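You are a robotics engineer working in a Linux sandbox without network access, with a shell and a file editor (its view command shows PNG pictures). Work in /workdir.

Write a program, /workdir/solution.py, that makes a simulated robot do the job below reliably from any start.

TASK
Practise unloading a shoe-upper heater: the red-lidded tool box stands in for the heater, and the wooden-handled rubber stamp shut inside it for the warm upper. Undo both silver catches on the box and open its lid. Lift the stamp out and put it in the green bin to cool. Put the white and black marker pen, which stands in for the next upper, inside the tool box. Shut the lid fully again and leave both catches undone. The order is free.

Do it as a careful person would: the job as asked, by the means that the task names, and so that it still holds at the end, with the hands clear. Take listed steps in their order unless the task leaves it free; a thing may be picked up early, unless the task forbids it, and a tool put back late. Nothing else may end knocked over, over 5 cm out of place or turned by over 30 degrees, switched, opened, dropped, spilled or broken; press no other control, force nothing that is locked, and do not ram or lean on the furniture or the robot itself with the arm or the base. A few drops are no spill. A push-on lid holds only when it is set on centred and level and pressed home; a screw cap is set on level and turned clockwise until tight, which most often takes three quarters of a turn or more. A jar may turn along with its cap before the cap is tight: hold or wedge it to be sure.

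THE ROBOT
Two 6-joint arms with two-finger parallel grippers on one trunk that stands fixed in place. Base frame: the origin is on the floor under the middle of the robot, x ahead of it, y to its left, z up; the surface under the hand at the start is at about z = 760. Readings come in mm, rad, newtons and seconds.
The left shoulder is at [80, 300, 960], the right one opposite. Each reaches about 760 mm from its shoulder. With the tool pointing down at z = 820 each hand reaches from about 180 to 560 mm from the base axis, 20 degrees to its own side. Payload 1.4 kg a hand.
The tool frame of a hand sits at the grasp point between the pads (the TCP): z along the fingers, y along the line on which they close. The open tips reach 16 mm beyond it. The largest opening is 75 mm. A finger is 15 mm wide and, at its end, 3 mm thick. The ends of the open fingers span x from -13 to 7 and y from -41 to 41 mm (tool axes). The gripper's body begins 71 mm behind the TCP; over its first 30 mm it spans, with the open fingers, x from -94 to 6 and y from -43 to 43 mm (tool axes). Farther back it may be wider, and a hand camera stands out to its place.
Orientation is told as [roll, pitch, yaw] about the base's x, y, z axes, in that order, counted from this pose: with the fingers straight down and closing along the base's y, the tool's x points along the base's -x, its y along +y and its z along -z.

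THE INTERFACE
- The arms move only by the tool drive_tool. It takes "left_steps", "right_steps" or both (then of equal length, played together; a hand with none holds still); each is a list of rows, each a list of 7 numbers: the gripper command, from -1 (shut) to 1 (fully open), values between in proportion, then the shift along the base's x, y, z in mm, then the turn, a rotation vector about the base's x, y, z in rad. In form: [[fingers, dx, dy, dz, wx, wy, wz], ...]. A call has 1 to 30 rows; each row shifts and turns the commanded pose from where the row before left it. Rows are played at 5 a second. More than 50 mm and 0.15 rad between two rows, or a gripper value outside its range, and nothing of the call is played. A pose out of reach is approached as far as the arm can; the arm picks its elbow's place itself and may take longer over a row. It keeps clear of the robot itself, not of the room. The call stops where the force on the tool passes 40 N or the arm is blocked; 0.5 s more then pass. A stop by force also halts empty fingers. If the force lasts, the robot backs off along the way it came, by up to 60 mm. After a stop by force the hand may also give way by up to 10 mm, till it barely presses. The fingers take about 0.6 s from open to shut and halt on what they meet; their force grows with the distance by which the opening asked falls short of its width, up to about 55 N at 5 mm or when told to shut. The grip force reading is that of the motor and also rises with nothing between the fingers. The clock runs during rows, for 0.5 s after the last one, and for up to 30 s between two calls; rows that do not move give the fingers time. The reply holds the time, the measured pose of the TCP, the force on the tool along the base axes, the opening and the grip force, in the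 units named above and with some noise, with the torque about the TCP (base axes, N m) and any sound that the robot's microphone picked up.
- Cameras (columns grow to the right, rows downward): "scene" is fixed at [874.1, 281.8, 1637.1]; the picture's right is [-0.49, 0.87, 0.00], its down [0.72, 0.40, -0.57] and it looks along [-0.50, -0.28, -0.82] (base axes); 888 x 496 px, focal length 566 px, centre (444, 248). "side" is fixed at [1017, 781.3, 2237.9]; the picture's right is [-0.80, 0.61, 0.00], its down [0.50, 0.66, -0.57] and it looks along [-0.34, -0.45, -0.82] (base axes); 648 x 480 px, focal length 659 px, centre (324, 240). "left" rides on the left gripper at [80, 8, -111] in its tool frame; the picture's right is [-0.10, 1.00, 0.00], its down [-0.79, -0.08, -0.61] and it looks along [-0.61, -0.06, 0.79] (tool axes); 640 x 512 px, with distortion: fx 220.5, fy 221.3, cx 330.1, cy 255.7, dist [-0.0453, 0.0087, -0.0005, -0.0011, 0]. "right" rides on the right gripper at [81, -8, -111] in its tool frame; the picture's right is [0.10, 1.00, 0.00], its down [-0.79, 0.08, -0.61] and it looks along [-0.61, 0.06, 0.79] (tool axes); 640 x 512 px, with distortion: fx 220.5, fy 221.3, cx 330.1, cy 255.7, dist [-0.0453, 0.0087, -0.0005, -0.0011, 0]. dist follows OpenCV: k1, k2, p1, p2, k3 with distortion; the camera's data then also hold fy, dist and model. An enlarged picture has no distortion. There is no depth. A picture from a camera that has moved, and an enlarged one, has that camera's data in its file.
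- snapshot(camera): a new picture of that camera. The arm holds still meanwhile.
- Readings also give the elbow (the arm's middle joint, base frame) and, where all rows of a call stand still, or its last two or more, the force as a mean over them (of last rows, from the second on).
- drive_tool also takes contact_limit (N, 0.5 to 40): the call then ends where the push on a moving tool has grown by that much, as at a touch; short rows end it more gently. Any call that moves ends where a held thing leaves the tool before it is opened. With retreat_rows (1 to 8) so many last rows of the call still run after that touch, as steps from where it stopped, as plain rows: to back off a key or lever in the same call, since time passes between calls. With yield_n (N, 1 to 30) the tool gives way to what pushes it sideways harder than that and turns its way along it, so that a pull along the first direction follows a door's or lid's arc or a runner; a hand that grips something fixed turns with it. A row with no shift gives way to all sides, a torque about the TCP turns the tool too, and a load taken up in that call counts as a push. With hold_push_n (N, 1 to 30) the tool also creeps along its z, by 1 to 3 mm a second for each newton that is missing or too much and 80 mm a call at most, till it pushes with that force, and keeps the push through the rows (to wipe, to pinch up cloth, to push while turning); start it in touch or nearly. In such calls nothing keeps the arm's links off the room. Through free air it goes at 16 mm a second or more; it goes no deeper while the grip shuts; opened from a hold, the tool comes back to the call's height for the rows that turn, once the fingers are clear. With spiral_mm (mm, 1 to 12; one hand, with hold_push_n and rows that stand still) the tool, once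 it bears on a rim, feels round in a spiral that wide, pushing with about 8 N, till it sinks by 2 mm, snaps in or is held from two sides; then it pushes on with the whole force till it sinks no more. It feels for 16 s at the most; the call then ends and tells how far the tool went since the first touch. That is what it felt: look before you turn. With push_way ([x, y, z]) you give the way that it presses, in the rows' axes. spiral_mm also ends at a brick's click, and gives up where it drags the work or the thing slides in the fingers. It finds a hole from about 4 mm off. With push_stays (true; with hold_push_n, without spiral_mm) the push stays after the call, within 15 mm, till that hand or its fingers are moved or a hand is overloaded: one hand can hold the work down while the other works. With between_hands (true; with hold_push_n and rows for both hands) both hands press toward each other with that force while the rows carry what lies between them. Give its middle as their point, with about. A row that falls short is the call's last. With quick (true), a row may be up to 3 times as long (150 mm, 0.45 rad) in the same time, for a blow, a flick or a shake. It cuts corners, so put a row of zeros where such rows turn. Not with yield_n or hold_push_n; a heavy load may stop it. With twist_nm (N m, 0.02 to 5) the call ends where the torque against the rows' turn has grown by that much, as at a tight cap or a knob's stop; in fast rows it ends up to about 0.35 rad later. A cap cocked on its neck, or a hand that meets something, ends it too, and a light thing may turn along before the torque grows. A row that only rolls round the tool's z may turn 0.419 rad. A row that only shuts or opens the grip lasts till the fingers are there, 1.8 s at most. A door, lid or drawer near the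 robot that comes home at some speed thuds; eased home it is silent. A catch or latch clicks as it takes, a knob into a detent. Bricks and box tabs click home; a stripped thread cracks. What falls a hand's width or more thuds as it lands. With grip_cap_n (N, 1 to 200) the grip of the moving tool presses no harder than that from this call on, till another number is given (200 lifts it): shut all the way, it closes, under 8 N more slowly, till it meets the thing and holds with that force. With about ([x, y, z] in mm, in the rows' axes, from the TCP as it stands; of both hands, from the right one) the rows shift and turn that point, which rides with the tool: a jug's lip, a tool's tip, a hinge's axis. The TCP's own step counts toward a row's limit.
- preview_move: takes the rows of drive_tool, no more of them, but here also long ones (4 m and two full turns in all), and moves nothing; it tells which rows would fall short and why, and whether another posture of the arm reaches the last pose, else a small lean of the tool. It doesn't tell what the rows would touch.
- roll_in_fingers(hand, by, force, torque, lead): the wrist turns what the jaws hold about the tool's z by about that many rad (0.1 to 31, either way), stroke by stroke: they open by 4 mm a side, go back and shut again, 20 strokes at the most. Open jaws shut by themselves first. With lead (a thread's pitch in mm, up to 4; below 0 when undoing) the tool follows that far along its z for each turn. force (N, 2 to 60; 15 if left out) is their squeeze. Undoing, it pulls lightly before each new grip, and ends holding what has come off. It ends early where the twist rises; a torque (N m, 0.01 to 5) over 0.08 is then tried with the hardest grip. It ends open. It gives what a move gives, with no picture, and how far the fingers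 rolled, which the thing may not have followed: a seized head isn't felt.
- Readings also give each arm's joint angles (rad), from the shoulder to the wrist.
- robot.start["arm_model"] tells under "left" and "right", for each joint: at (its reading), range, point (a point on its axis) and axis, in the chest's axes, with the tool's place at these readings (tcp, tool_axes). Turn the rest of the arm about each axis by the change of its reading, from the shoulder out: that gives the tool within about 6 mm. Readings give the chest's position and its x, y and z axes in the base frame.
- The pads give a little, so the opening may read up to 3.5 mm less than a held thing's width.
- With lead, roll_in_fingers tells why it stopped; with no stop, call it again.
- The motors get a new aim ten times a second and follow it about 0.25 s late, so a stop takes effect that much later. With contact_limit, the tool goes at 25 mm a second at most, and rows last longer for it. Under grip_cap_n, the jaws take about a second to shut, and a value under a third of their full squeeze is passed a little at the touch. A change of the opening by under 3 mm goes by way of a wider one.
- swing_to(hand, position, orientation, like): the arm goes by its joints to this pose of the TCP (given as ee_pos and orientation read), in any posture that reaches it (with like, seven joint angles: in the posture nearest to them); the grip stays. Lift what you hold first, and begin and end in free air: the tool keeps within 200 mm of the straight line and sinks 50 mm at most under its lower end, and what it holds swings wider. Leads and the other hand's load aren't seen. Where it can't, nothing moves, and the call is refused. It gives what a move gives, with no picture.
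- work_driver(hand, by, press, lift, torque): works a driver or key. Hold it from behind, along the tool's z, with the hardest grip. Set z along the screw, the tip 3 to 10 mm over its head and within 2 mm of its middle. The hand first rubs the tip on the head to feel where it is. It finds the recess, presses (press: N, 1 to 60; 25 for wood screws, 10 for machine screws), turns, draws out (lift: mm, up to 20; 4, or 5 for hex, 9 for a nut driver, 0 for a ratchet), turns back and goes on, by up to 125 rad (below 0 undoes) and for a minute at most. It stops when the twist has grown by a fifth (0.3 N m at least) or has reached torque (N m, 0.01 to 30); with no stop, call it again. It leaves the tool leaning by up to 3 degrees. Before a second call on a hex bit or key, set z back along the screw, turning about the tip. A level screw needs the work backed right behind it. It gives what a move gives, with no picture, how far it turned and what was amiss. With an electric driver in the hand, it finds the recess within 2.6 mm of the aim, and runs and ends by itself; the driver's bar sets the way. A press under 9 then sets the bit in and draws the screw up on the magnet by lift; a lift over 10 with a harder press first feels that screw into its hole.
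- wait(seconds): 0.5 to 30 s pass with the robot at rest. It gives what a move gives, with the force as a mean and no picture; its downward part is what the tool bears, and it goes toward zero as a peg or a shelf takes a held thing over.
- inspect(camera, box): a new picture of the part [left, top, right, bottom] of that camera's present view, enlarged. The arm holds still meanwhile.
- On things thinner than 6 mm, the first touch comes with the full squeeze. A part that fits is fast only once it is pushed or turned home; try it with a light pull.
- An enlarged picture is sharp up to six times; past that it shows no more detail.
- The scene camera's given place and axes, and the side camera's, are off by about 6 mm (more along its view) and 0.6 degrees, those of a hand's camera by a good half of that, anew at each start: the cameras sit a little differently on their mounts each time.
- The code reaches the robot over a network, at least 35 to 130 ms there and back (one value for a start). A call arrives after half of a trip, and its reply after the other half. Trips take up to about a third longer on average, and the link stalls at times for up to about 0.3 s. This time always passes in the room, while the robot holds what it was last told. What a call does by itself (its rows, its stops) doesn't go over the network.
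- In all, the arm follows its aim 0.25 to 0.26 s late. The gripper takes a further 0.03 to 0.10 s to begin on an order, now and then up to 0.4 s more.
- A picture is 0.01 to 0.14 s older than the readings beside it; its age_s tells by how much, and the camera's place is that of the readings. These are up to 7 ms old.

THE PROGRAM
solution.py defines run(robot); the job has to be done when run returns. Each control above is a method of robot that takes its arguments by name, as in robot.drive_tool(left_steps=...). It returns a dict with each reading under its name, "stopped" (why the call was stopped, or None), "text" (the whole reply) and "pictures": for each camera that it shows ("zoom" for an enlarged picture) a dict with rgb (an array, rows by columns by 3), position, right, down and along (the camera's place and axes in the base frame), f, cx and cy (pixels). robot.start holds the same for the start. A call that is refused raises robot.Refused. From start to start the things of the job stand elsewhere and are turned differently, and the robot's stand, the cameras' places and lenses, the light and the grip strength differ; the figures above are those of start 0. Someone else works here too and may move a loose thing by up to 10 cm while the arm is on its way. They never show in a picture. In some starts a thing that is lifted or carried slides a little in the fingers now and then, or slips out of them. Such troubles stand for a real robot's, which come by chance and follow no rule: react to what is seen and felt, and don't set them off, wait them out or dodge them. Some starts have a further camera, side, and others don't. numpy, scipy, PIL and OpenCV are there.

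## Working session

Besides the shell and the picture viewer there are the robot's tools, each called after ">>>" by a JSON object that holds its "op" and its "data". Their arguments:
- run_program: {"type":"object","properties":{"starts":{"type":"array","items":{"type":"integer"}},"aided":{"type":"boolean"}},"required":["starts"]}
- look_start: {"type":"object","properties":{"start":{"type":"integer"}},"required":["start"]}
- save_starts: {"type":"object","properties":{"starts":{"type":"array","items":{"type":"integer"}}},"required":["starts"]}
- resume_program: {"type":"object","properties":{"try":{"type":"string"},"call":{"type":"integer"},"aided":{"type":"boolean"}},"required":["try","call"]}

Start 0 reads:
time_s: 0.0
left_ee_pos: [399.2, 302.9, 885.1]
left_orientation: [0.005, -0.009, 0.0]
left_wrist_force: [0.1, 0.8, 0.1]
left_torque: [0.01, 0.02, 0.04]
left_opening: 74.9
left_grasp_force: 0.1
left_joint angles: [-0.005, 0.466, 0.0, 1.625, 1.042, 1.576, -0.005]
left_elbow: [199.6, 300.6, 1197.6]
right_ee_pos: [397.8, -300.4, 884.4]
right_orientation: [0.009, -0.003, 0.0]
right_wrist_force: [-0.2, -0.7, -0.1]
right_torque: [0.0, 0.0, -0.01]
right_opening: 75.0
right_grasp_force: 0.0
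right_joint angles: [-0.005, 0.466, 0.0, 1.628, 1.042, 1.562, -0.005]
right_elbow: [197.1, -302.2, 1196.0]
chest position: [-0.0, -0.1, 960.0]
chest axes: [[1.0, 0.0, 0.0], [0.0, 1.0, 0.0], [0.0, 0.0, 1.0]]
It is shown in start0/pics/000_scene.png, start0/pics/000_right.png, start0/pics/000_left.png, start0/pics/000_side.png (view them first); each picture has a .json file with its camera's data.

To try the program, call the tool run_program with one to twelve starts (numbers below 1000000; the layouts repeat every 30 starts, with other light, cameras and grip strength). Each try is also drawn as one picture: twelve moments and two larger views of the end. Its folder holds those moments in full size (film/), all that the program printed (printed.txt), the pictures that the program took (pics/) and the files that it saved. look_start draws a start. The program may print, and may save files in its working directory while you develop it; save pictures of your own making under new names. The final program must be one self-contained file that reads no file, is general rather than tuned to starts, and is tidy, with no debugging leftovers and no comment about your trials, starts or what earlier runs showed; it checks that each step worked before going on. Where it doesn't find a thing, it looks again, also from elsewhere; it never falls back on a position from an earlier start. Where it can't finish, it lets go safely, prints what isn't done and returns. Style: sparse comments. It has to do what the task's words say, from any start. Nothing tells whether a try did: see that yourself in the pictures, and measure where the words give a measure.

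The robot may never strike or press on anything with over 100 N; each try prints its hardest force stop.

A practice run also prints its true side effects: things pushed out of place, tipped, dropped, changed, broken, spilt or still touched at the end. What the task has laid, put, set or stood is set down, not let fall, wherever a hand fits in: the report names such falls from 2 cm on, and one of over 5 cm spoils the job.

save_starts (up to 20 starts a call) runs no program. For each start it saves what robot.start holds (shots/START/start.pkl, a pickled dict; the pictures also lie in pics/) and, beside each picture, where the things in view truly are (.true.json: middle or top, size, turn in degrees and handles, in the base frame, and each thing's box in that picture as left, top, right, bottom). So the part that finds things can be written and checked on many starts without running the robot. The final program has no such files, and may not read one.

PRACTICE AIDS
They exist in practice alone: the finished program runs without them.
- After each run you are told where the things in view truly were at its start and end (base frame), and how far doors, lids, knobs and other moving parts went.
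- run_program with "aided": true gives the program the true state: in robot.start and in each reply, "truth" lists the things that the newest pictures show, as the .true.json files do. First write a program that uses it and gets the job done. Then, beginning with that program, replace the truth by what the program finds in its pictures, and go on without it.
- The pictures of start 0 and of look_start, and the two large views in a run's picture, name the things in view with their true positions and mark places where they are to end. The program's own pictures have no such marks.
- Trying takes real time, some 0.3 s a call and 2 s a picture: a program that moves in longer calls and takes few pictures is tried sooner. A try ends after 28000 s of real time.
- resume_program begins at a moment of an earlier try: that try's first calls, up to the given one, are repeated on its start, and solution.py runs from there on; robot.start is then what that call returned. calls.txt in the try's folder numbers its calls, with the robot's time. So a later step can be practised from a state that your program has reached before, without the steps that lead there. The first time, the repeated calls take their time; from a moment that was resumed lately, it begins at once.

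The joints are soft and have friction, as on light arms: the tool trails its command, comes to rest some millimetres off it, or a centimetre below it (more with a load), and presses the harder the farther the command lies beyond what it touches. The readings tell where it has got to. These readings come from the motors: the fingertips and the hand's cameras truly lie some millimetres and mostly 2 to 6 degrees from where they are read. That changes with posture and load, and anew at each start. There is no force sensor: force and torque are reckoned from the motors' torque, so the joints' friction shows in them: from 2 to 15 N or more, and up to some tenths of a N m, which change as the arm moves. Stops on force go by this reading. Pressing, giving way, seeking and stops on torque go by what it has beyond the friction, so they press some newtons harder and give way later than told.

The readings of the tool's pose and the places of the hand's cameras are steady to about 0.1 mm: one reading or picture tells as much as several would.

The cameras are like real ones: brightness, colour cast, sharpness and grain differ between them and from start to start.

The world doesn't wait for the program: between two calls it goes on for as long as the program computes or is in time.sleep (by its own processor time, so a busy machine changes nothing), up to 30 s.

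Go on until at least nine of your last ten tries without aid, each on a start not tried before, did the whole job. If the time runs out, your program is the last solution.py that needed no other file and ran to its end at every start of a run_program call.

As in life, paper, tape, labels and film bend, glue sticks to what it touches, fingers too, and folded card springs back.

```bash
cd /workdir; ls -laR . | head -50; cat start0/pics/*.json; nproc; python3 -c "import cv2, scipy, numpy; print(cv2.__version__, scipy.__version__, numpy.__version__)"
```

```text
.:
total 16
drwxr-xr-x  4 agent agent 4096 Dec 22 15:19 .
drwxr-xr-x 22 root  root  4096 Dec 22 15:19 ..
drwxr-xr-x  2 agent agent 4096 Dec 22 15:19 pics
drwxr-xr-x  3 agent agent 4096 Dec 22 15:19 start0

./pics:
total 8
drwxr-xr-x 2 agent agent 4096 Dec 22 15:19 .
drwxr-xr-x 4 agent agent 4096 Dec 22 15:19 ..

./start0:
total 12
drwxr-xr-x 3 agent agent 4096 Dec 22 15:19 .
drwxr-xr-x 4 agent agent 4096 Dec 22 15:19 ..
drwxr-xr-x 2 agent agent 4096 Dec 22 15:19 pics

./start0/pics:
total 1952
drwxr-xr-x 2 agent agent   4096 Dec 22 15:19 .
drwxr-xr-x 3 agent agent   4096 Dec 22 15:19 ..
-rw-r--r-- 1 agent agent    276 Jan  1  1970 000_left.json
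-rw-r--r-- 1 agent agent 401783 Jan  1  1970 000_left.png
-rw-r--r-- 1 agent agent    275 Jan  1  1970 000_right.json
-rw-r--r-- 1 agent agent 403764 Jan  1  1970 000_right.png
-rw-r--r-- 1 agent agent    194 Jan  1  1970 000_scene.json
-rw-r--r-- 1 agent agent 680853 Jan  1  1970 000_scene.png
-rw-r--r-- 1 agent agent    195 Jan  1  1970 000_side.json
-rw-r--r-- 1 agent agent 476250 Jan  1  1970 000_side.png
{"position": [318.6, 310.3, 995.7], "right": [0.0962, 0.9953, 0.0078], "down": [0.7823, -0.0804, 0.6177], "along": [0.6155, -0.0533, -0.7864], "f": 220.5, "cx": 330.1, "cy": 255.7, "fy": 221.3, "dist": [-0.0453, 0.0087, -0.0005, -0.0011, 0], "model": "radial", "age_s": 0.026}{"position": [317.5, -310.2, 994.0], "right": [-0.0988, 0.9951, 0.0092], "down": [0.7849, 0.0722, 0.6154], "along": [0.6118, 0.068, -0.7882], "f": 220.5, "cx": 330.1, "cy": 255.7, "fy": 221.3, "dist": [-0.0453, 0.0087, -0.0005, -0.0011, 0], "model": "radial", "age_s": 0.038}{"position": [874.1, 281.8, 1637.1], "right": [-0.4877, 0.873, 0.0], "down": [0.718, 0.4011, -0.5688], "along": [-0.4966, -0.2774, -0.8225], "f": 566.3, "cx": 444.0, "cy": 248.0, "age_s": 0.108}{"position": [1017.0, 781.3, 2237.9], "right": [-0.7955, 0.606, 0.0], "down": [0.4992, 0.6553, -0.5669], "along": [-0.3436, -0.451, -0.8238], "f": 659.4, "cx": 324.0, "cy": 240.0, "age_s": 0.109}2
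4.12.0 1.16.1 2.3.5
```

View /workdir/start0/pics/000_scene.png

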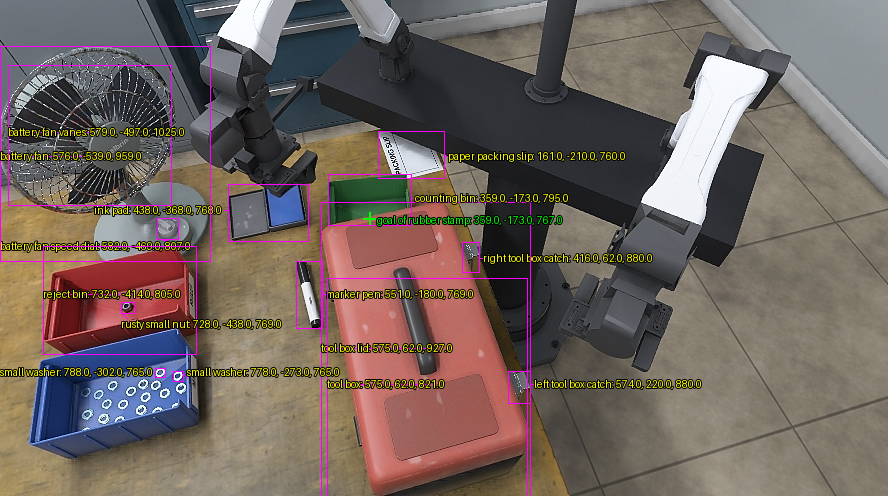

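View /workdir/start0/pics/000_right.png

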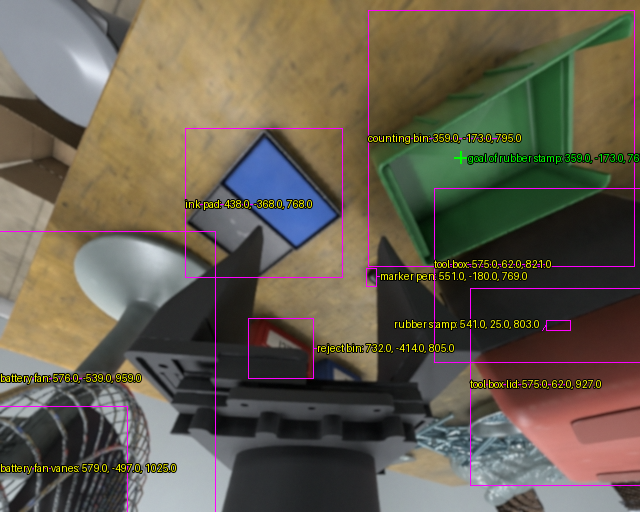

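View /workdir/start0/pics/000_left.png

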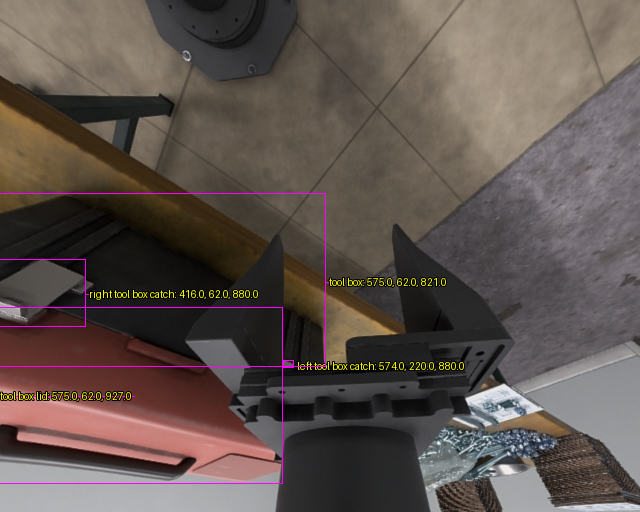

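View /workdir/start0/pics/000_side.png

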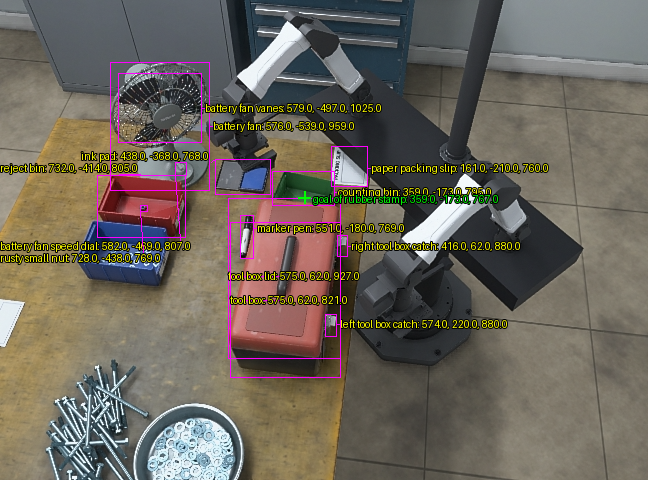

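>>> {"op": "save_starts", "data": {"starts": [0,1,2,3,4,5,6,7,8,9,10,11,12,13,14,15,16,17,18,19]}}

```text
shots/0: start.pkl, pics/000_scene.true.json, pics/000_right.true.json, pics/000_left.true.json, pics/000_side.true.json
shots/1: start.pkl, pics/000_scene.true.json, pics/000_right.true.json, pics/000_left.true.json, pics/000_side.true.json
shots/2: start.pkl, pics/000_scene.true.json, pics/000_right.true.json, pics/000_left.true.json, pics/000_side.true.json
shots/3: start.pkl, pics/000_scene.true.json, pics/000_right.true.json, pics/000_left.true.json, pics/000_side.true.json
shots/4: start.pkl, pics/000_scene.true.json, pics/000_right.true.json, pics/000_left.true.json, pics/000_side.true.json
shots/5: start.pkl, pics/000_scene.true.json, pics/000_right.true.json, pics/000_left.true.json, pics/000_side.true.json
shots/6: start.pkl, pics/000_scene.true.json, pics/000_right.true.json, pics/000_left.true.json, pics/000_side.true.json
shots/7: start.pkl, pics/000_scene.true.json, pics/000_right.true.json, pics/000_left.true.json, pics/000_side.true.json
shots/8: start.pkl, pics/000_scene.true.json, pics/000_right.true.json, pics/000_left.true.json, pics/000_side.true.json
shots/9: start.pkl, pics/000_scene.true.json, pics/000_right.true.json, pics/000_left.true.json, pics/000_side.true.json
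shots/10: start.pkl, pics/000_scene.true.json, pics/000_right.true.json, pics/000_left.true.json, pics/000_side.true.json
shots/11: start.pkl, pics/000_scene.true.json, pics/000_right.true.json, pics/000_left.true.json, pics/000_side.true.json
shots/12: start.pkl, pics/000_scene.true.json, pics/000_right.true.json, pics/000_left.true.json, pics/000_side.true.json
shots/13: start.pkl, pics/000_scene.true.json, pics/000_right.true.json, pics/000_left.true.json, pics/000_side.true.json
shots/14: start.pkl, pics/000_scene.true.json, pics/000_right.true.json, pics/000_left.true.json, pics/000_side.true.json
shots/15: start.pkl, pics/000_scene.true.json, pics/000_right.true.json, pics/000_left.true.json, pics/000_side.true.json
shots/16: start.pkl, pics/000_scene.true.json, pics/000_right.true.json, pics/000_left.true.json, pics/000_side.true.json
shots/17: start.pkl, pics/000_scene.true.json, pics/000_right.true.json, pics/000_left.true.json, pics/000_side.true.json
shots/18: start.pkl, pics/000_scene.true.json, pics/000_right.true.json, pics/000_left.true.json, pics/000_side.true.json
shots/19: start.pkl, pics/000_scene.true.json, pics/000_right.true.json, pics/000_left.true.json, pics/000_side.true.json
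```

```bash
cd /workdir; ls shots/0/pics shots/1/pics; cat shots/0/pics/000_scene.true.json; echo; python3 -c "
import pickle
d=pickle.load(open('shots/0/start.pkl','rb'))
for k,v in d.items():
    if k=='pictures':
        for c,p in v.items(): print(c,{a:(b if a!='rgb' else b.shape) for a,b in p.items()})
    else: print(k,v)
"
```

```text
shots/0/pics:
000_left.json
000_left.png
000_left.true.json
000_right.json
000_right.png
000_right.true.json
000_scene.json
000_scene.png
000_scene.true.json
000_side.json
000_side.png
000_side.true.json

shots/1/pics:
000_left.json
000_left.png
000_left.true.json
000_right.json
000_right.png
000_right.true.json
000_scene.json
000_scene.png
000_scene.true.json
000_side.json
000_side.png
000_side.true.json
{"time_s": 0.0, "things": [{"name": "left tool box catch", "centre": [574.0, 220.0, 880.0], "handles": [[568.0, 227.0, 902.0]], "moves": "turns", "axis": [-0.71, -0.71, 0.0], "pivot": [581.0, 214.0, 859.0], "now": 0.1, "shut_open": [0.0, 80.0], "box": [508, 371, 530, 403]}, {"name": "right tool box catch", "centre": [416.0, 62.0, 880.0], "handles": [[409.0, 69.0, 902.0]], "moves": "turns", "axis": [-0.71, -0.71, 0.0], "pivot": [422.0, 56.0, 859.0], "now": 0.1, "shut_open": [0.0, 80.0], "box": [462, 242, 479, 272]}, {"name": "tool box lid", "centre": [575.0, 62.0, 927.0], "handles": [[501.0, 136.0, 890.0]], "moves": "turns", "axis": [0.71, 0.71, 0.0], "pivot": [651.0, -15.0, 884.0], "now": -0.0, "shut_open": [0.0, 105.0], "box": [321, 202, 530, 496]}, {"name": "rubber stamp", "centre": [541.0, 25.0, 803.0], "size": [62.0, 32.0, 78.0], "yaw": -135.0, "tilt": 0, "foot_top_z": [764.0, 842.0], "handles": [[541.0, 25.0, 825.0]]}, {"name": "counting bin", "centre": [359.0, -173.0, 795.0], "size": [110.0, 150.0, 70.0], "yaw": -143.0, "tilt":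 0, "foot_top_z": [760.0, 830.0], "handles": [[316.0, -115.0, 794.0]], "box": [328, 174, 411, 225]}, {"name": "marker pen", "centre": [551.0, -180.0, 769.0], "size": [135.0, 20.0, 18.0], "yaw": -131.0, "tilt": 0, "foot_top_z": [760.0, 778.0], "box": [296, 261, 322, 328]}, {"name": "tool box", "centre": [575.0, 62.0, 821.0], "size": [400.0, 213.0, 123.0], "yaw": -135.0, "tilt": 0, "foot_top_z": [760.0, 883.0], "box": [327, 278, 527, 496]}, {"name": "ink pad", "centre": [438.0, -368.0, 768.0], "size": [110.0, 144.0, 16.0], "yaw": -135.0, "tilt": 0, "foot_top_z": [760.0, 776.0], "box": [228, 184, 308, 241]}, {"name": "battery fan speed dial", "centre": [582.0, -469.0, 807.0], "handles": [[582.0, -469.0, 806.0]], "moves": "turns", "axis": [0.0, 0.0, -1.0], "pivot": [582.0, -469.0, 796.0], "now": 0.0, "shut_open": [0.0, 120.0], "box": [157, 218, 178, 239]}, {"name": "paper packing slip", "centre": [161.0, -210.0, 760.0], "corners": [[148.0, -300.0, 760.0], [249.0, -192.0, 761.0], [173.0, -120.0, 761.0], [72.0, -228.0, 760.0]], "top_z": 761.0, "own_corners": [[173.0, -120.0, 761.0], [72.0, -228.0, 760.0], [148.0, -300.0, 760.0], [249.0, -192.0, 761.0]], "lies_open": 1.0, "box": [378, 131, 444, 178]}, {"name": "battery fan", "centre": [576.0, -539.0, 959.0], "size": [268.0, 220.0, 399.0], "yaw": 175.0, "tilt": 0, "foot_top_z": [760.0, 1159.0], "handles": [[576.0, -534.0, 897.0]], "box": [0, 46, 210, 261]}, {"name": "battery fan vanes", "centre": [579.0, -497.0, 1025.0], "moves": "turns", "axis": [-0.09, -1.0, 0.0], "pivot": [577.0, -524.0, 1025.0], "now": 0.0, "shut_open": [0.0, 180.0], "box": [8, 65, 171, 205]}, {"name": "reject bin", "centre": [732.0, -414.0, 805.0], "size": [130.0, 200.0, 90.0], "yaw": -135.0, "tilt": 0, "foot_top_z": [760.0, 850.0], "handles": [[663.0, -345.0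, 805.0]], "box": [43, 246, 196, 354]}, {"name": "rusty small nut", "centre": [728.0, -438.0, 769.0], "size": [20.0, 17.0, 10.0], "yaw": -90.0, "tilt": 0, "foot_top_z": [764.0, 774.0], "box": [121, 302, 134, 313]}, {"name": "small washer", "centre": [778.0, -273.0, 765.0], "size": [16.0, 16.0, 2.0], "yaw": -106.0, "tilt": 0, "foot_top_z": [764.0, 766.0], "box": [173, 371, 183, 381]}, {"name": "small washer", "centre": [788.0, -302.0, 765.0], "size": [16.0, 16.0, 2.0], "yaw": -113.0, "tilt": 0, "foot_top_z": [764.0, 766.0], "box": [155, 368, 165, 377]}]}
stopped None
text time_s: 0.0
left_ee_pos: [399.2, 302.9, 885.1]
left_orientation: [0.005, -0.009, 0.0]
left_wrist_force: [0.1, 0.8, 0.1]
left_torque: [0.01, 0.02, 0.04]
left_opening: 74.9
left_grasp_force: 0.1
left_joint angles: [-0.005, 0.466, 0.0, 1.625, 1.042, 1.576, -0.005]
left_elbow: [199.6, 300.6, 1197.6]
right_ee_pos: [397.8, -300.4, 884.4]
right_orientation: [0.009, -0.003, 0.0]
right_wrist_force: [-0.2, -0.7, -0.1]
right_torque: [0.0, 0.0, -0.01]
right_opening: 75.0
right_grasp_force: 0.0
right_joint angles: [-0.005, 0.466, 0.0, 1.628, 1.042, 1.562, -0.005]
right_elbow: [197.1, -302.2, 1196.0]
chest position: [-0.0, -0.1, 960.0]
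chest axes: [[1.0, 0.0, 0.0], [0.0, 1.0, 0.0], [0.0, 0.0, 1.0]]
time_s 0.0
left_ee_pos [399.2, 302.9, 885.1]
left_orientation [0.005, -0.009, 0.0]
left_wrist_force [0.1, 0.8, 0.1]
left_torque [0.01, 0.02, 0.04]
left_opening 74.9
left_grasp_force 0.1
left_joint angles [-0.005, 0.466, 0.0, 1.625, 1.042, 1.576, -0.005]
left_elbow [199.6, 300.6, 1197.6]
right_ee_pos [397.8, -300.4, 884.4]
right_orientation [0.009, -0.003, 0.0]
right_wrist_force [-0.2, -0.7, -0.1]
right_torque [0.0, 0.0, -0.01]
right_opening 75.0
right_grasp_force 0.0
right_joint angles [-0.005, 0.466, 0.0, 1.628, 1.042, 1.562, -0.005]
right_elbow [197.1, -302.2, 1196.0]
chest position [-0.0, -0.1, 960.0]
chest axes [[1.0, 0.0, 0.0], [0.0, 1.0, 0.0], [0.0, 0.0, 1.0]]
scene {'position': array([ 874.1,  281.8, 1637.1]), 'right': array([-0.4877,  0.873 ,  0.    ]), 'down': array([ 0.718 ,  0.4011, -0.5688]), 'along': array([-0.4966, -0.2774, -0.8225]), 'f': 566.3, 'cx': 444.0, 'cy': 248.0, 'age_s': 0.108, 'rgb': (496, 888, 3)}
right {'position': array([ 317.5, -310.2,  994. ]), 'right': array([-0.0988,  0.9951,  0.0092]), 'down': array([0.7849, 0.0722, 0.6154]), 'along': array([ 0.6118,  0.068 , -0.7882]), 'f': 220.5, 'cx': 330.1, 'cy': 255.7, 'fy': 221.3, 'dist': array([-0.0453,  0.0087, -0.0005, -0.0011,  0.    ]), 'model': 'radial', 'age_s': 0.038, 'rgb': (512, 640, 3)}
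left {'position': array([318.6, 310.3, 995.7]), 'right': array([0.0962, 0.9953, 0.0078]), 'down': array([ 0.7823, -0.0804,  0.6177]), 'along': array([ 0.6155, -0.0533, -0.7864]), 'f': 220.5, 'cx': 330.1, 'cy': 255.7, 'fy': 221.3, 'dist': array([-0.0453,  0.0087, -0.0005, -0.0011,  0.    ]), 'model': 'radial', 'age_s': 0.026, 'rgb': (512, 640, 3)}
side {'position': array([1017. ,  781.3, 2237.9]), 'right': array([-0.7955,  0.606 ,  0.    ]), 'down': array([ 0.4992,  0.6553, -0.5669]), 'along': array([-0.3436, -0.451 , -0.8238]), 'f': 659.4, 'cx': 324.0, 'cy': 240.0, 'age_s': 0.109, 'rgb': (480, 648, 3)}
arm_model {'left': {'at': [-0.00471, 0.46653, 0.0, 1.62525, 1.04144, 1.57656, -0.00471], 'range': [[-2.58309, 3.01942], [-1.53589, 2.05949], [0.0, 0.0], [0.03491, 3.05433], [-1.53589, 1.53589], [0.03491, 3.10669], [-2.05949, 2.05949]], 'point': [[60.0, 300.0, -40.9], [80.0, 300.1, 0.0], [80.0, 300.1, 0.0], [198.7, 300.6, 235.8], [441.1, 301.8, 165.9], [481.2, 302.0, 92.2], [442.0, 302.0, 56.6]], 'axis': [[0.0, 0.0, -1.0], [-0.0047, 1.0, 0.0], [0.0, 0.0, 0.0], [-0.0047, 1.0, 0.0], [-0.0047, 1.0, 0.0], [1.0, 0.0047, 0.0083], [-0.0083, -0.0058, 0.9999]], 'slides': [False, False, False, False, False, False, False], 'tcp': [399.1, 302.8, -74.8], 'tool_axes': [[-1.0, -0.0001, -0.0083], [-0.0001, 1.0, 0.0058], [0.0083, 0.0058, -0.9999]]}, 'right': {'at': [-0.00454, 0.46688, 0.0, 1.62892, 1.04179, 1.56224, -0.00471], 'range': [[-2.58309, 3.01942], [-1.53589, 2.05949], [0.0, 0.0], [0.03491, 3.05433], [-1.53589, 1.53589], [0.03491, 3.10669], [-2.05949, 2.05949]], 'point': [[60.0, -300.0, -40.9], [80.0, -300.1, 0.0], [80.0, -300.1, 0.0], [198.8, -300.6, 235.7], [440.9, -301.7, 164.9], [480.7, -301.9, 91.0], [441.3, -301.4, 55.6]], 'axis': [[0.0, 0.0, 1.0], [0.0045, 1.0, 0.0], [0.0, 0.0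, 0.0], [0.0045, 1.0, 0.0], [0.0045, 1.0, 0.0], [-1.0, 0.0045, -0.004], [0.0041, 0.0086, -1.0]], 'slides': [False, False, False, False, False, False, False], 'tcp': [397.9, -300.3, -75.6], 'tool_axes': [[-1.0, -0.0003, -0.0041], [-0.0003, 1.0, 0.0086], [0.0041, 0.0086, -1.0]]}}
```

>>> {"op": "save_starts", "data": {"starts": [20,21,22,23,24,25,26,27,28,29,30,31,32,33,34,35,36,37,38,39]}}

```text
shots/20: start.pkl, pics/000_scene.true.json, pics/000_right.true.json, pics/000_left.true.json, pics/000_side.true.json
shots/21: start.pkl, pics/000_scene.true.json, pics/000_right.true.json, pics/000_left.true.json, pics/000_side.true.json
shots/22: start.pkl, pics/000_scene.true.json, pics/000_right.true.json, pics/000_left.true.json, pics/000_side.true.json
shots/23: start.pkl, pics/000_scene.true.json, pics/000_right.true.json, pics/000_left.true.json, pics/000_side.true.json
shots/24: start.pkl, pics/000_scene.true.json, pics/000_right.true.json, pics/000_left.true.json, pics/000_side.true.json
shots/25: start.pkl, pics/000_scene.true.json, pics/000_right.true.json, pics/000_left.true.json, pics/000_side.true.json
shots/26: start.pkl, pics/000_scene.true.json, pics/000_right.true.json, pics/000_left.true.json, pics/000_side.true.json
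shots/27: start.pkl, pics/000_scene.true.json, pics/000_right.true.json, pics/000_left.true.json, pics/000_side.true.json
shots/28: start.pkl, pics/000_scene.true.json, pics/000_right.true.json, pics/000_left.true.json, pics/000_side.true.json
shots/29: start.pkl, pics/000_scene.true.json, pics/000_right.true.json, pics/000_left.true.json, pics/000_side.true.json
shots/30: start.pkl, pics/000_scene.true.json, pics/000_right.true.json, pics/000_left.true.json, pics/000_side.true.json
shots/31: start.pkl, pics/000_scene.true.json, pics/000_right.true.json, pics/000_left.true.json, pics/000_side.true.json
shots/32: start.pkl, pics/000_scene.true.json, pics/000_right.true.json, pics/000_left.true.json, pics/000_side.true.json
shots/33: start.pkl, pics/000_scene.true.json, pics/000_right.true.json, pics/000_left.true.json, pics/000_side.true.json
shots/34: start.pkl, pics/000_scene.true.json, pics/000_right.true.json, pics/000_left.true.json, pics/000_side.true.json
shots/35: start.pkl, pics/000_scene.true.json, pics/000_right.true.json, pics/000_left.true.json, pics/000_side.true.json
shots/36: start.pkl, pics/000_scene.true.json, pics/000_right.true.json, pics/000_left.true.json, pics/000_side.true.json
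shots/37: start.pkl, pics/000_scene.true.json, pics/000_right.true.json, pics/000_left.true.json, pics/000_side.true.json
shots/38: start.pkl, pics/000_scene.true.json, pics/000_right.true.json, pics/000_left.true.json, pics/000_side.true.json
shots/39: start.pkl, pics/000_scene.true.json, pics/000_right.true.json, pics/000_left.true.json, pics/000_side.true.json
```

```bash
cd /workdir; mkdir -p tools; cat > tools/common.py <<'E'
import pickle, json, glob, numpy as np, cv2
def load(s):
    d=pickle.load(open(f'/workdir/shots/{s}/start.pkl','rb'))
    T={}
    for f in sorted(glob.glob(f'/workdir/shots/{s}/pics/*.true.json')):
        for t in json.load(open(f))['things']:
            T.setdefault(t['name'],t)
    return d,T
def tile(ims,cols,size=None):
    if size is None: size=(max(i.shape[1] for i in ims),max(i.shape[0] for i in ims))
    rows=(len(ims)+cols-1)//cols
    out=np.zeros((rows*size[1],cols*size[0],3),np.uint8)
    for k,i in enumerate(ims):
        sc=min(size[0]/i.shape[1],size[1]/i.shape[0])
        if abs(sc-1)>1e-3: i=cv2.resize(i,(int(i.shape[1]*sc),int(i.shape[0]*sc)),interpolation=cv2.INTER_AREA if sc<1 else cv2.INTER_CUBIC)
        r,c=divmod(k,cols)
        out[r*size[1]:r*size[1]+i.shape[0],c*size[0]:c*size[0]+i.shape[1]]=i
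    return out
def save(p,rgb): cv2.imwrite(p,np.ascontiguousarray(rgb[...,::-1]))
E
cd tools; python3 -c "
from common import *
for s in range(40):
    d,T=load(s)
    def g(n):
        t=T.get(n)
        return (str([int(x) for x in t['centre']])+' '+str(int(t.get('yaw',0)))) if t else None
    print(s,'box',g('tool box'),T['tool box']['size'],'stamp',g('rubber stamp'),'bin',g('counting bin'),'pen',g('marker pen'),list(d['pictures'])[3:],d['pictures']['scene']['position'],d['pictures']['scene']['rgb'].shape[:2],int(d['pictures']['scene']['f']), d['left_ee_pos'],d['right_ee_pos'],d['chest position'])
"
```

```text
0 box [575, 62, 821] -135 [400.0, 213.0, 123.0] stamp [541, 25, 803] -135 bin [359, -173, 795] -143 pen [551, -180, 769] -131 ['side'] [ 874.1  281.8 1637.1] (496, 888) 566 [399.2, 302.9, 885.1] [397.8, -300.4, 884.4] [-0.0, -0.1, 960.0]
1 box [575, 62, 821] -135 [400.0, 213.0, 123.0] stamp [541, 25, 803] -135 bin [304, -107, 795] -14 pen [588, -157, 769] -138 ['side'] [ 889.3  287.2 1639.9] (496, 888) 575 [396.0, 298.9, 883.9] [394.0, -299.6, 884.3] [-0.0, -0.0, 960.1]
2 box [539, 97, 821] -135 [400.0, 213.0, 123.0] stamp [506, 60, 803] -135 bin [293, -103, 795] 14 pen [538, -134, 769] 35 ['side'] [ 631.1  168.  1775.4] (496, 888) 554 [398.7, 301.3, 885.3] [396.3, -299.6, 884.4] [-0.1, 0.1, 960.1]
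3 box [575, 62, 821] -135 [400.0, 213.0, 123.0] stamp None bin [359, -156, 795] -126 pen [523, -242, 769] -1 ['side'] [ 885.   853.8 2284.8] (496, 888) 681 [399.0, 297.9, 885.0] [398.1, -300.5, 884.6] [0.1, 0.3, 959.9]
4 box [612, 100, 821] -90 [400.0, 213.0, 123.0] stamp None bin [514, -222, 795] -16 pen [717, -194, 769] 87 ['side'] [ 131.   337.2 1687. ] (496, 888) 681 [399.3, 300.8, 883.8] [397.3, -299.7, 884.3] [-0.2, 0.2, 960.1]
5 box [610, 27, 821] -135 [400.0, 213.0, 123.0] stamp None bin [368, -141, 795] 58 pen [454, -256, 769] 30 ['side'] [ 161.9    6.3 1800.7] (496, 888) 627 [393.8, 298.4, 888.5] [397.5, -297.2, 883.6] [0.0, 0.1, 960.0]
6 box [539, 97, 821] -135 [400.0, 213.0, 123.0] stamp None bin [312, -93, 795] -149 pen [292, -224, 769] -54 ['side'] [ 412.8 1645.1 2333.4] (496, 888) 681 [393.7, 298.3, 889.9] [398.0, -300.4, 884.7] [-0.1, 0.1, 960.1]
7 box [610, 27, 821] -135 [400.0, 213.0, 123.0] stamp None bin [359, -151, 795] 138 pen [581, -238, 769] 36 ['side'] [ 284.3 -143.  1781.1] (496, 888) 584 [397.6, 300.6, 885.2] [396.6, -299.8, 884.4] [-0.0, -0.0, 960.0]
8 box [575, 62, 821] -135 [400.0, 213.0, 123.0] stamp [541, 25, 803] -135 bin [310, -121, 795] -157 pen [544, -231, 769] -100 ['side'] [ 673.   546.4 1591.5] (496, 888) 635 [397.7, 298.9, 885.3] [397.2, -300.1, 884.3] [0.1, -0.2, 959.8]
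9 box [575, 62, 821] -135 [400.0, 213.0, 123.0] stamp [541, 25, 803] -135 bin [306, -118, 795] -68 pen [404, -231, 769] -129 ['side'] [ 646.   510.7 1669.7] (496, 888) 680 [393.8, 297.1, 888.5] [396.9, -297.7, 886.6] [0.1, 0.1, 960.0]
10 box [575, 133, 821] -135 [400.0, 213.0, 123.0] stamp [541, 95, 803] -135 bin [351, -58, 795] -118 pen [604, -117, 769] -142 ['side'] [ 731.9  542.7 1621.7] (496, 888) 596 [396.9, 300.1, 884.4] [395.2, -297.7, 884.2] [0.0, 0.0, 960.0]
11 box [539, 27, 821] -135 [400.0, 213.0, 123.0] stamp None bin [253, -141, 795] -140 pen [455, -269, 769] 176 ['side'] [ 855.8  858.5 2256.3] (496, 888) 681 [398.4, 297.5, 884.9] [399.2, -298.9, 886.5] [-0.1, -0.1, 959.9]
12 box [539, 97, 821] -135 [400.0, 213.0, 123.0] stamp [506, 60, 803] -135 bin [313, -152, 795] -147 pen [484, -162, 769] -130 ['side'] [ 931.   550.4 1913.2] (496, 888) 681 [397.0, 298.9, 885.3] [397.2, -299.2, 884.6] [0.2, -0.2, 960.2]
13 box [504, 62, 821] -135 [400.0, 213.0, 123.0] stamp None bin [291, -165, 795] -57 pen [506, -213, 769] 51 ['side'] [1055.8  760.8 2196.1] (496, 888) 681 [398.3, 300.0, 885.1] [398.1, -299.3, 884.4] [-0.0, 0.1, 959.8]
14 box [610, 27, 821] -135 [400.0, 213.0, 123.0] stamp None bin [397, -240, 795] -129 pen [609, -271, 769] 34 ['side'] [ 814.8  481.6 1595.2] (496, 888) 640 [397.0, 300.7, 884.9] [397.5, -300.8, 884.2] [0.2, -0.0, 959.8]
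15 box [610, 27, 821] -135 [400.0, 213.0, 123.0] stamp [576, -11, 803] -135 bin [315, -126, 795] 156 pen [590, -262, 769] 70 ['side'] [ 792.1  543.5 1559.2] (496, 888) 648 [396.7, 299.3, 885.4] [396.4, -299.6, 884.4] [-0.0, -0.2, 960.0]
16 box [539, 27, 821] -135 [400.0, 213.0, 123.0] stamp None bin [279, -191, 795] -132 pen [495, -296, 769] -112 ['side'] [ 660.5  529.  1596.1] (496, 888) 663 [399.1, 299.8, 885.3] [398.3, -297.2, 884.1] [0.1, 0.2, 959.9]
17 box [575, -9, 821] -135 [400.0, 213.0, 123.0] stamp None bin [294, -153, 795] -120 pen [499, -320, 769] 167 ['side'] [ 675.2  500.  1644.2] (496, 888) 681 [399.8, 298.7, 886.1] [397.5, -298.9, 884.1] [0.1, -0.0, 959.9]
18 box [610, 97, 821] -135 [400.0, 213.0, 123.0] stamp [576, 60, 803] -135 bin [348, -66, 795] -55 pen [642, -177, 769] 161 ['side'] [ 768.   454.2 1637.1] (496, 888) 576 [396.5, 299.0, 885.1] [398.7, -297.9, 884.4] [0.1, -0.2, 960.0]
19 box [610, 97, 821] -135 [400.0, 213.0, 123.0] stamp None bin [411, -110, 795] -132 pen [626, -182, 769] -5 ['side'] [ 532.1  228.7 1771.8] (496, 888) 527 [397.4, 301.1, 885.0] [396.3, -299.6, 884.2] [0.1, -0.2, 960.1]
20 box [645, 133, 821] -135 [400.0, 213.0, 123.0] stamp None bin [394, -161, 795] 131 pen [600, -172, 769] -2 ['side'] [1046.4  859.  1684.2] (496, 888) 681 [399.0, 299.0, 884.5] [397.2, -299.5, 884.1] [-0.0, 0.0, 959.9]
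21 box [575, 133, 821] -135 [400.0, 213.0, 123.0] stamp [541, 95, 803] -135 bin [336, -152, 795] 124 pen [517, -173, 769] 32 ['side'] [ 903.3  515.7 1525.4] (496, 888) 583 [397.6, 300.6, 885.6] [397.8, -297.6, 884.4] [0.1, 0.0, 960.0]
22 box [575, 133, 821] -135 [400.0, 213.0, 123.0] stamp [541, 95, 803] -135 bin [353, -97, 795] 52 pen [562, -165, 769] -122 ['side'] [ 844.2  509.5 1588.9] (496, 888) 582 [397.6, 301.8, 885.7] [394.0, -300.4, 884.7] [0.3, 0.0, 960.1]
23 box [610, 97, 821] -135 [400.0, 213.0, 123.0] stamp [576, 60, 803] -135 bin [345, -59, 795] -58 pen [514, -203, 769] -35 ['side'] [ 820.8  412.1 1654.6] (496, 888) 571 [398.7, 300.3, 885.1] [396.6, -299.4, 884.2] [-0.1, -0.1, 959.9]
24 box [575, -9, 821] -135 [400.0, 213.0, 123.0] stamp None bin [297, -164, 795] 33 pen [544, -308, 769] 13 ['side'] [ 873.6  545.4 1476.9] (496, 888) 671 [401.0, 303.1, 892.6] [397.3, -300.4, 884.4] [-0.1, -0.0, 960.1]
25 box [575, 62, 821] -135 [400.0, 213.0, 123.0] stamp [541, 25, 803] -135 bin [342, -166, 795] -131 pen [477, -256, 769] -70 ['side'] [1025.1  665.8 1838.6] (496, 888) 681 [398.4, 301.8, 893.3] [400.8, -297.1, 889.7] [-0.1, 0.1, 960.1]
26 box [610, 97, 821] -135 [400.0, 213.0, 123.0] stamp [576, 60, 803] -135 bin [313, -70, 795] 133 pen [422, -125, 769] 21 ['side'] [ 738.3  712.4 1958.4] (496, 888) 681 [396.8, 302.5, 884.9] [396.9, -299.6, 884.4] [-0.0, 0.1, 960.2]
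27 box [562, 50, 821] -90 [400.0, 213.0, 123.0] stamp None bin [486, -267, 795] -129 pen [735, -92, 769] -125 ['side'] [ 592.8  558.9 1575.7] (496, 888) 681 [305.7, 300.4, 884.4] [396.2, -302.7, 884.1] [0.1, 0.0, 960.0]
28 box [575, -9, 821] -135 [400.0, 213.0, 123.0] stamp None bin [292, -155, 795] 33 pen [597, -308, 769] 135 ['side'] [ 670.6  433.4 1660.7] (496, 888) 681 [396.7, 303.2, 885.5] [398.8, -300.7, 884.4] [-0.1, -0.1, 959.9]
29 box [575, 62, 821] -135 [400.0, 213.0, 123.0] stamp [541, 25, 803] -135 bin [334, -131, 795] -150 pen [552, -207, 769] 36 ['side'] [ 861.8  328.6 1638.1] (496, 888) 571 [397.1, 299.1, 885.3] [398.5, -298.9, 884.5] [-0.2, 0.1, 960.1]
30 box [575, 62, 821] -135 [400.0, 213.0, 123.0] stamp None bin [359, -173, 795] -143 pen [551, -180, 769] -131 ['side'] [ 859.3  435.5 1564.7] (496, 888) 584 [398.9, 299.2, 885.5] [397.8, -301.2, 884.4] [0.1, -0.0, 959.9]
31 box [575, 62, 821] -135 [400.0, 213.0, 123.0] stamp [541, 25, 803] -135 bin [304, -107, 795] -14 pen [588, -157, 769] -138 ['side'] [ 743.7  414.3 1656.4] (496, 888) 596 [396.3, 301.0, 885.1] [394.0, -299.9, 884.5] [-0.1, 0.1, 959.8]
32 box [539, 97, 821] -135 [400.0, 213.0, 123.0] stamp [506, 60, 803] -135 bin [293, -103, 795] 14 pen [538, -134, 769] 35 ['side'] [ 419.2  -92.9 1797. ] (496, 888) 670 [399.1, 301.0, 884.5] [396.2, -297.7, 884.3] [-0.1, 0.0, 960.0]
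33 box [575, 62, 821] -135 [400.0, 213.0, 123.0] stamp [541, 25, 803] -135 bin [359, -156, 795] -126 pen [523, -242, 769] -1 ['side'] [ 689.3  565.8 1597.4] (496, 888) 652 [399.5, 301.9, 885.2] [397.9, -301.2, 884.7] [-0.2, 0.1, 960.0]
34 box [612, 100, 821] -90 [400.0, 213.0, 123.0] stamp None bin [514, -222, 795] -16 pen [717, -194, 769] 87 ['side'] [ 547.9 -955.4 1728.6] (496, 888) 681 [399.5, 300.9, 885.6] [397.1, -300.4, 884.4] [-0.0, 0.1, 960.1]
35 box [610, 27, 821] -135 [400.0, 213.0, 123.0] stamp None bin [368, -141, 795] 58 pen [454, -256, 769] 30 ['side'] [ 624.9  609.9 1623.8] (496, 888) 681 [395.3, 300.1, 889.1] [397.6, -299.5, 883.6] [-0.1, -0.0, 960.0]
36 box [539, 97, 821] -135 [400.0, 213.0, 123.0] stamp [506, 60, 803] -135 bin [312, -93, 795] -149 pen [292, -224, 769] -54 ['side'] [ 799.7  424.3 1639.7] (496, 888) 580 [393.6, 300.7, 889.4] [397.8, -297.7, 884.5] [-0.2, -0.0, 959.9]
37 box [610, 27, 821] -135 [400.0, 213.0, 123.0] stamp None bin [359, -151, 795] 138 pen [581, -238, 769] 36 ['side'] [ 837.6  478.  1590.5] (496, 888) 635 [397.3, 299.2, 884.0] [396.9, -298.3, 884.4] [-0.0, -0.1, 960.1]
38 box [575, 62, 821] -135 [400.0, 213.0, 123.0] stamp None bin [310, -121, 795] -157 pen [544, -231, 769] -100 ['side'] [1117.   446.4 1880.8] (496, 888) 681 [397.9, 299.5, 885.1] [397.4, -297.7, 884.4] [-0.3, -0.1, 959.9]
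39 box [575, 62, 821] -135 [400.0, 213.0, 123.0] stamp [541, 25, 803] -135 bin [306, -118, 795] -68 pen [404, -231, 769] -129 ['side'] [ 729.7  809.5 1869.7] (496, 888) 681 [393.7, 303.1, 888.8] [397.0, -297.7, 886.8] [-0.1, -0.1, 960.2]
```

```bash
cd /workdir/tools; mkdir -p ../v; python3 -c "
from common import *
for k in range(3):
    ims=[]
    for s in range(k*12,k*12+12):
        d,T=load(s); im=d['pictures']['scene']['rgb'].copy()
        cv2.putText(im,str(s),(10,40),0,1.4,(255,255,0),3); ims.append(im)
    save(f'../v/sc{k}.png',tile(ims,3,(666,372)))
"
```

```text
(no output)
```

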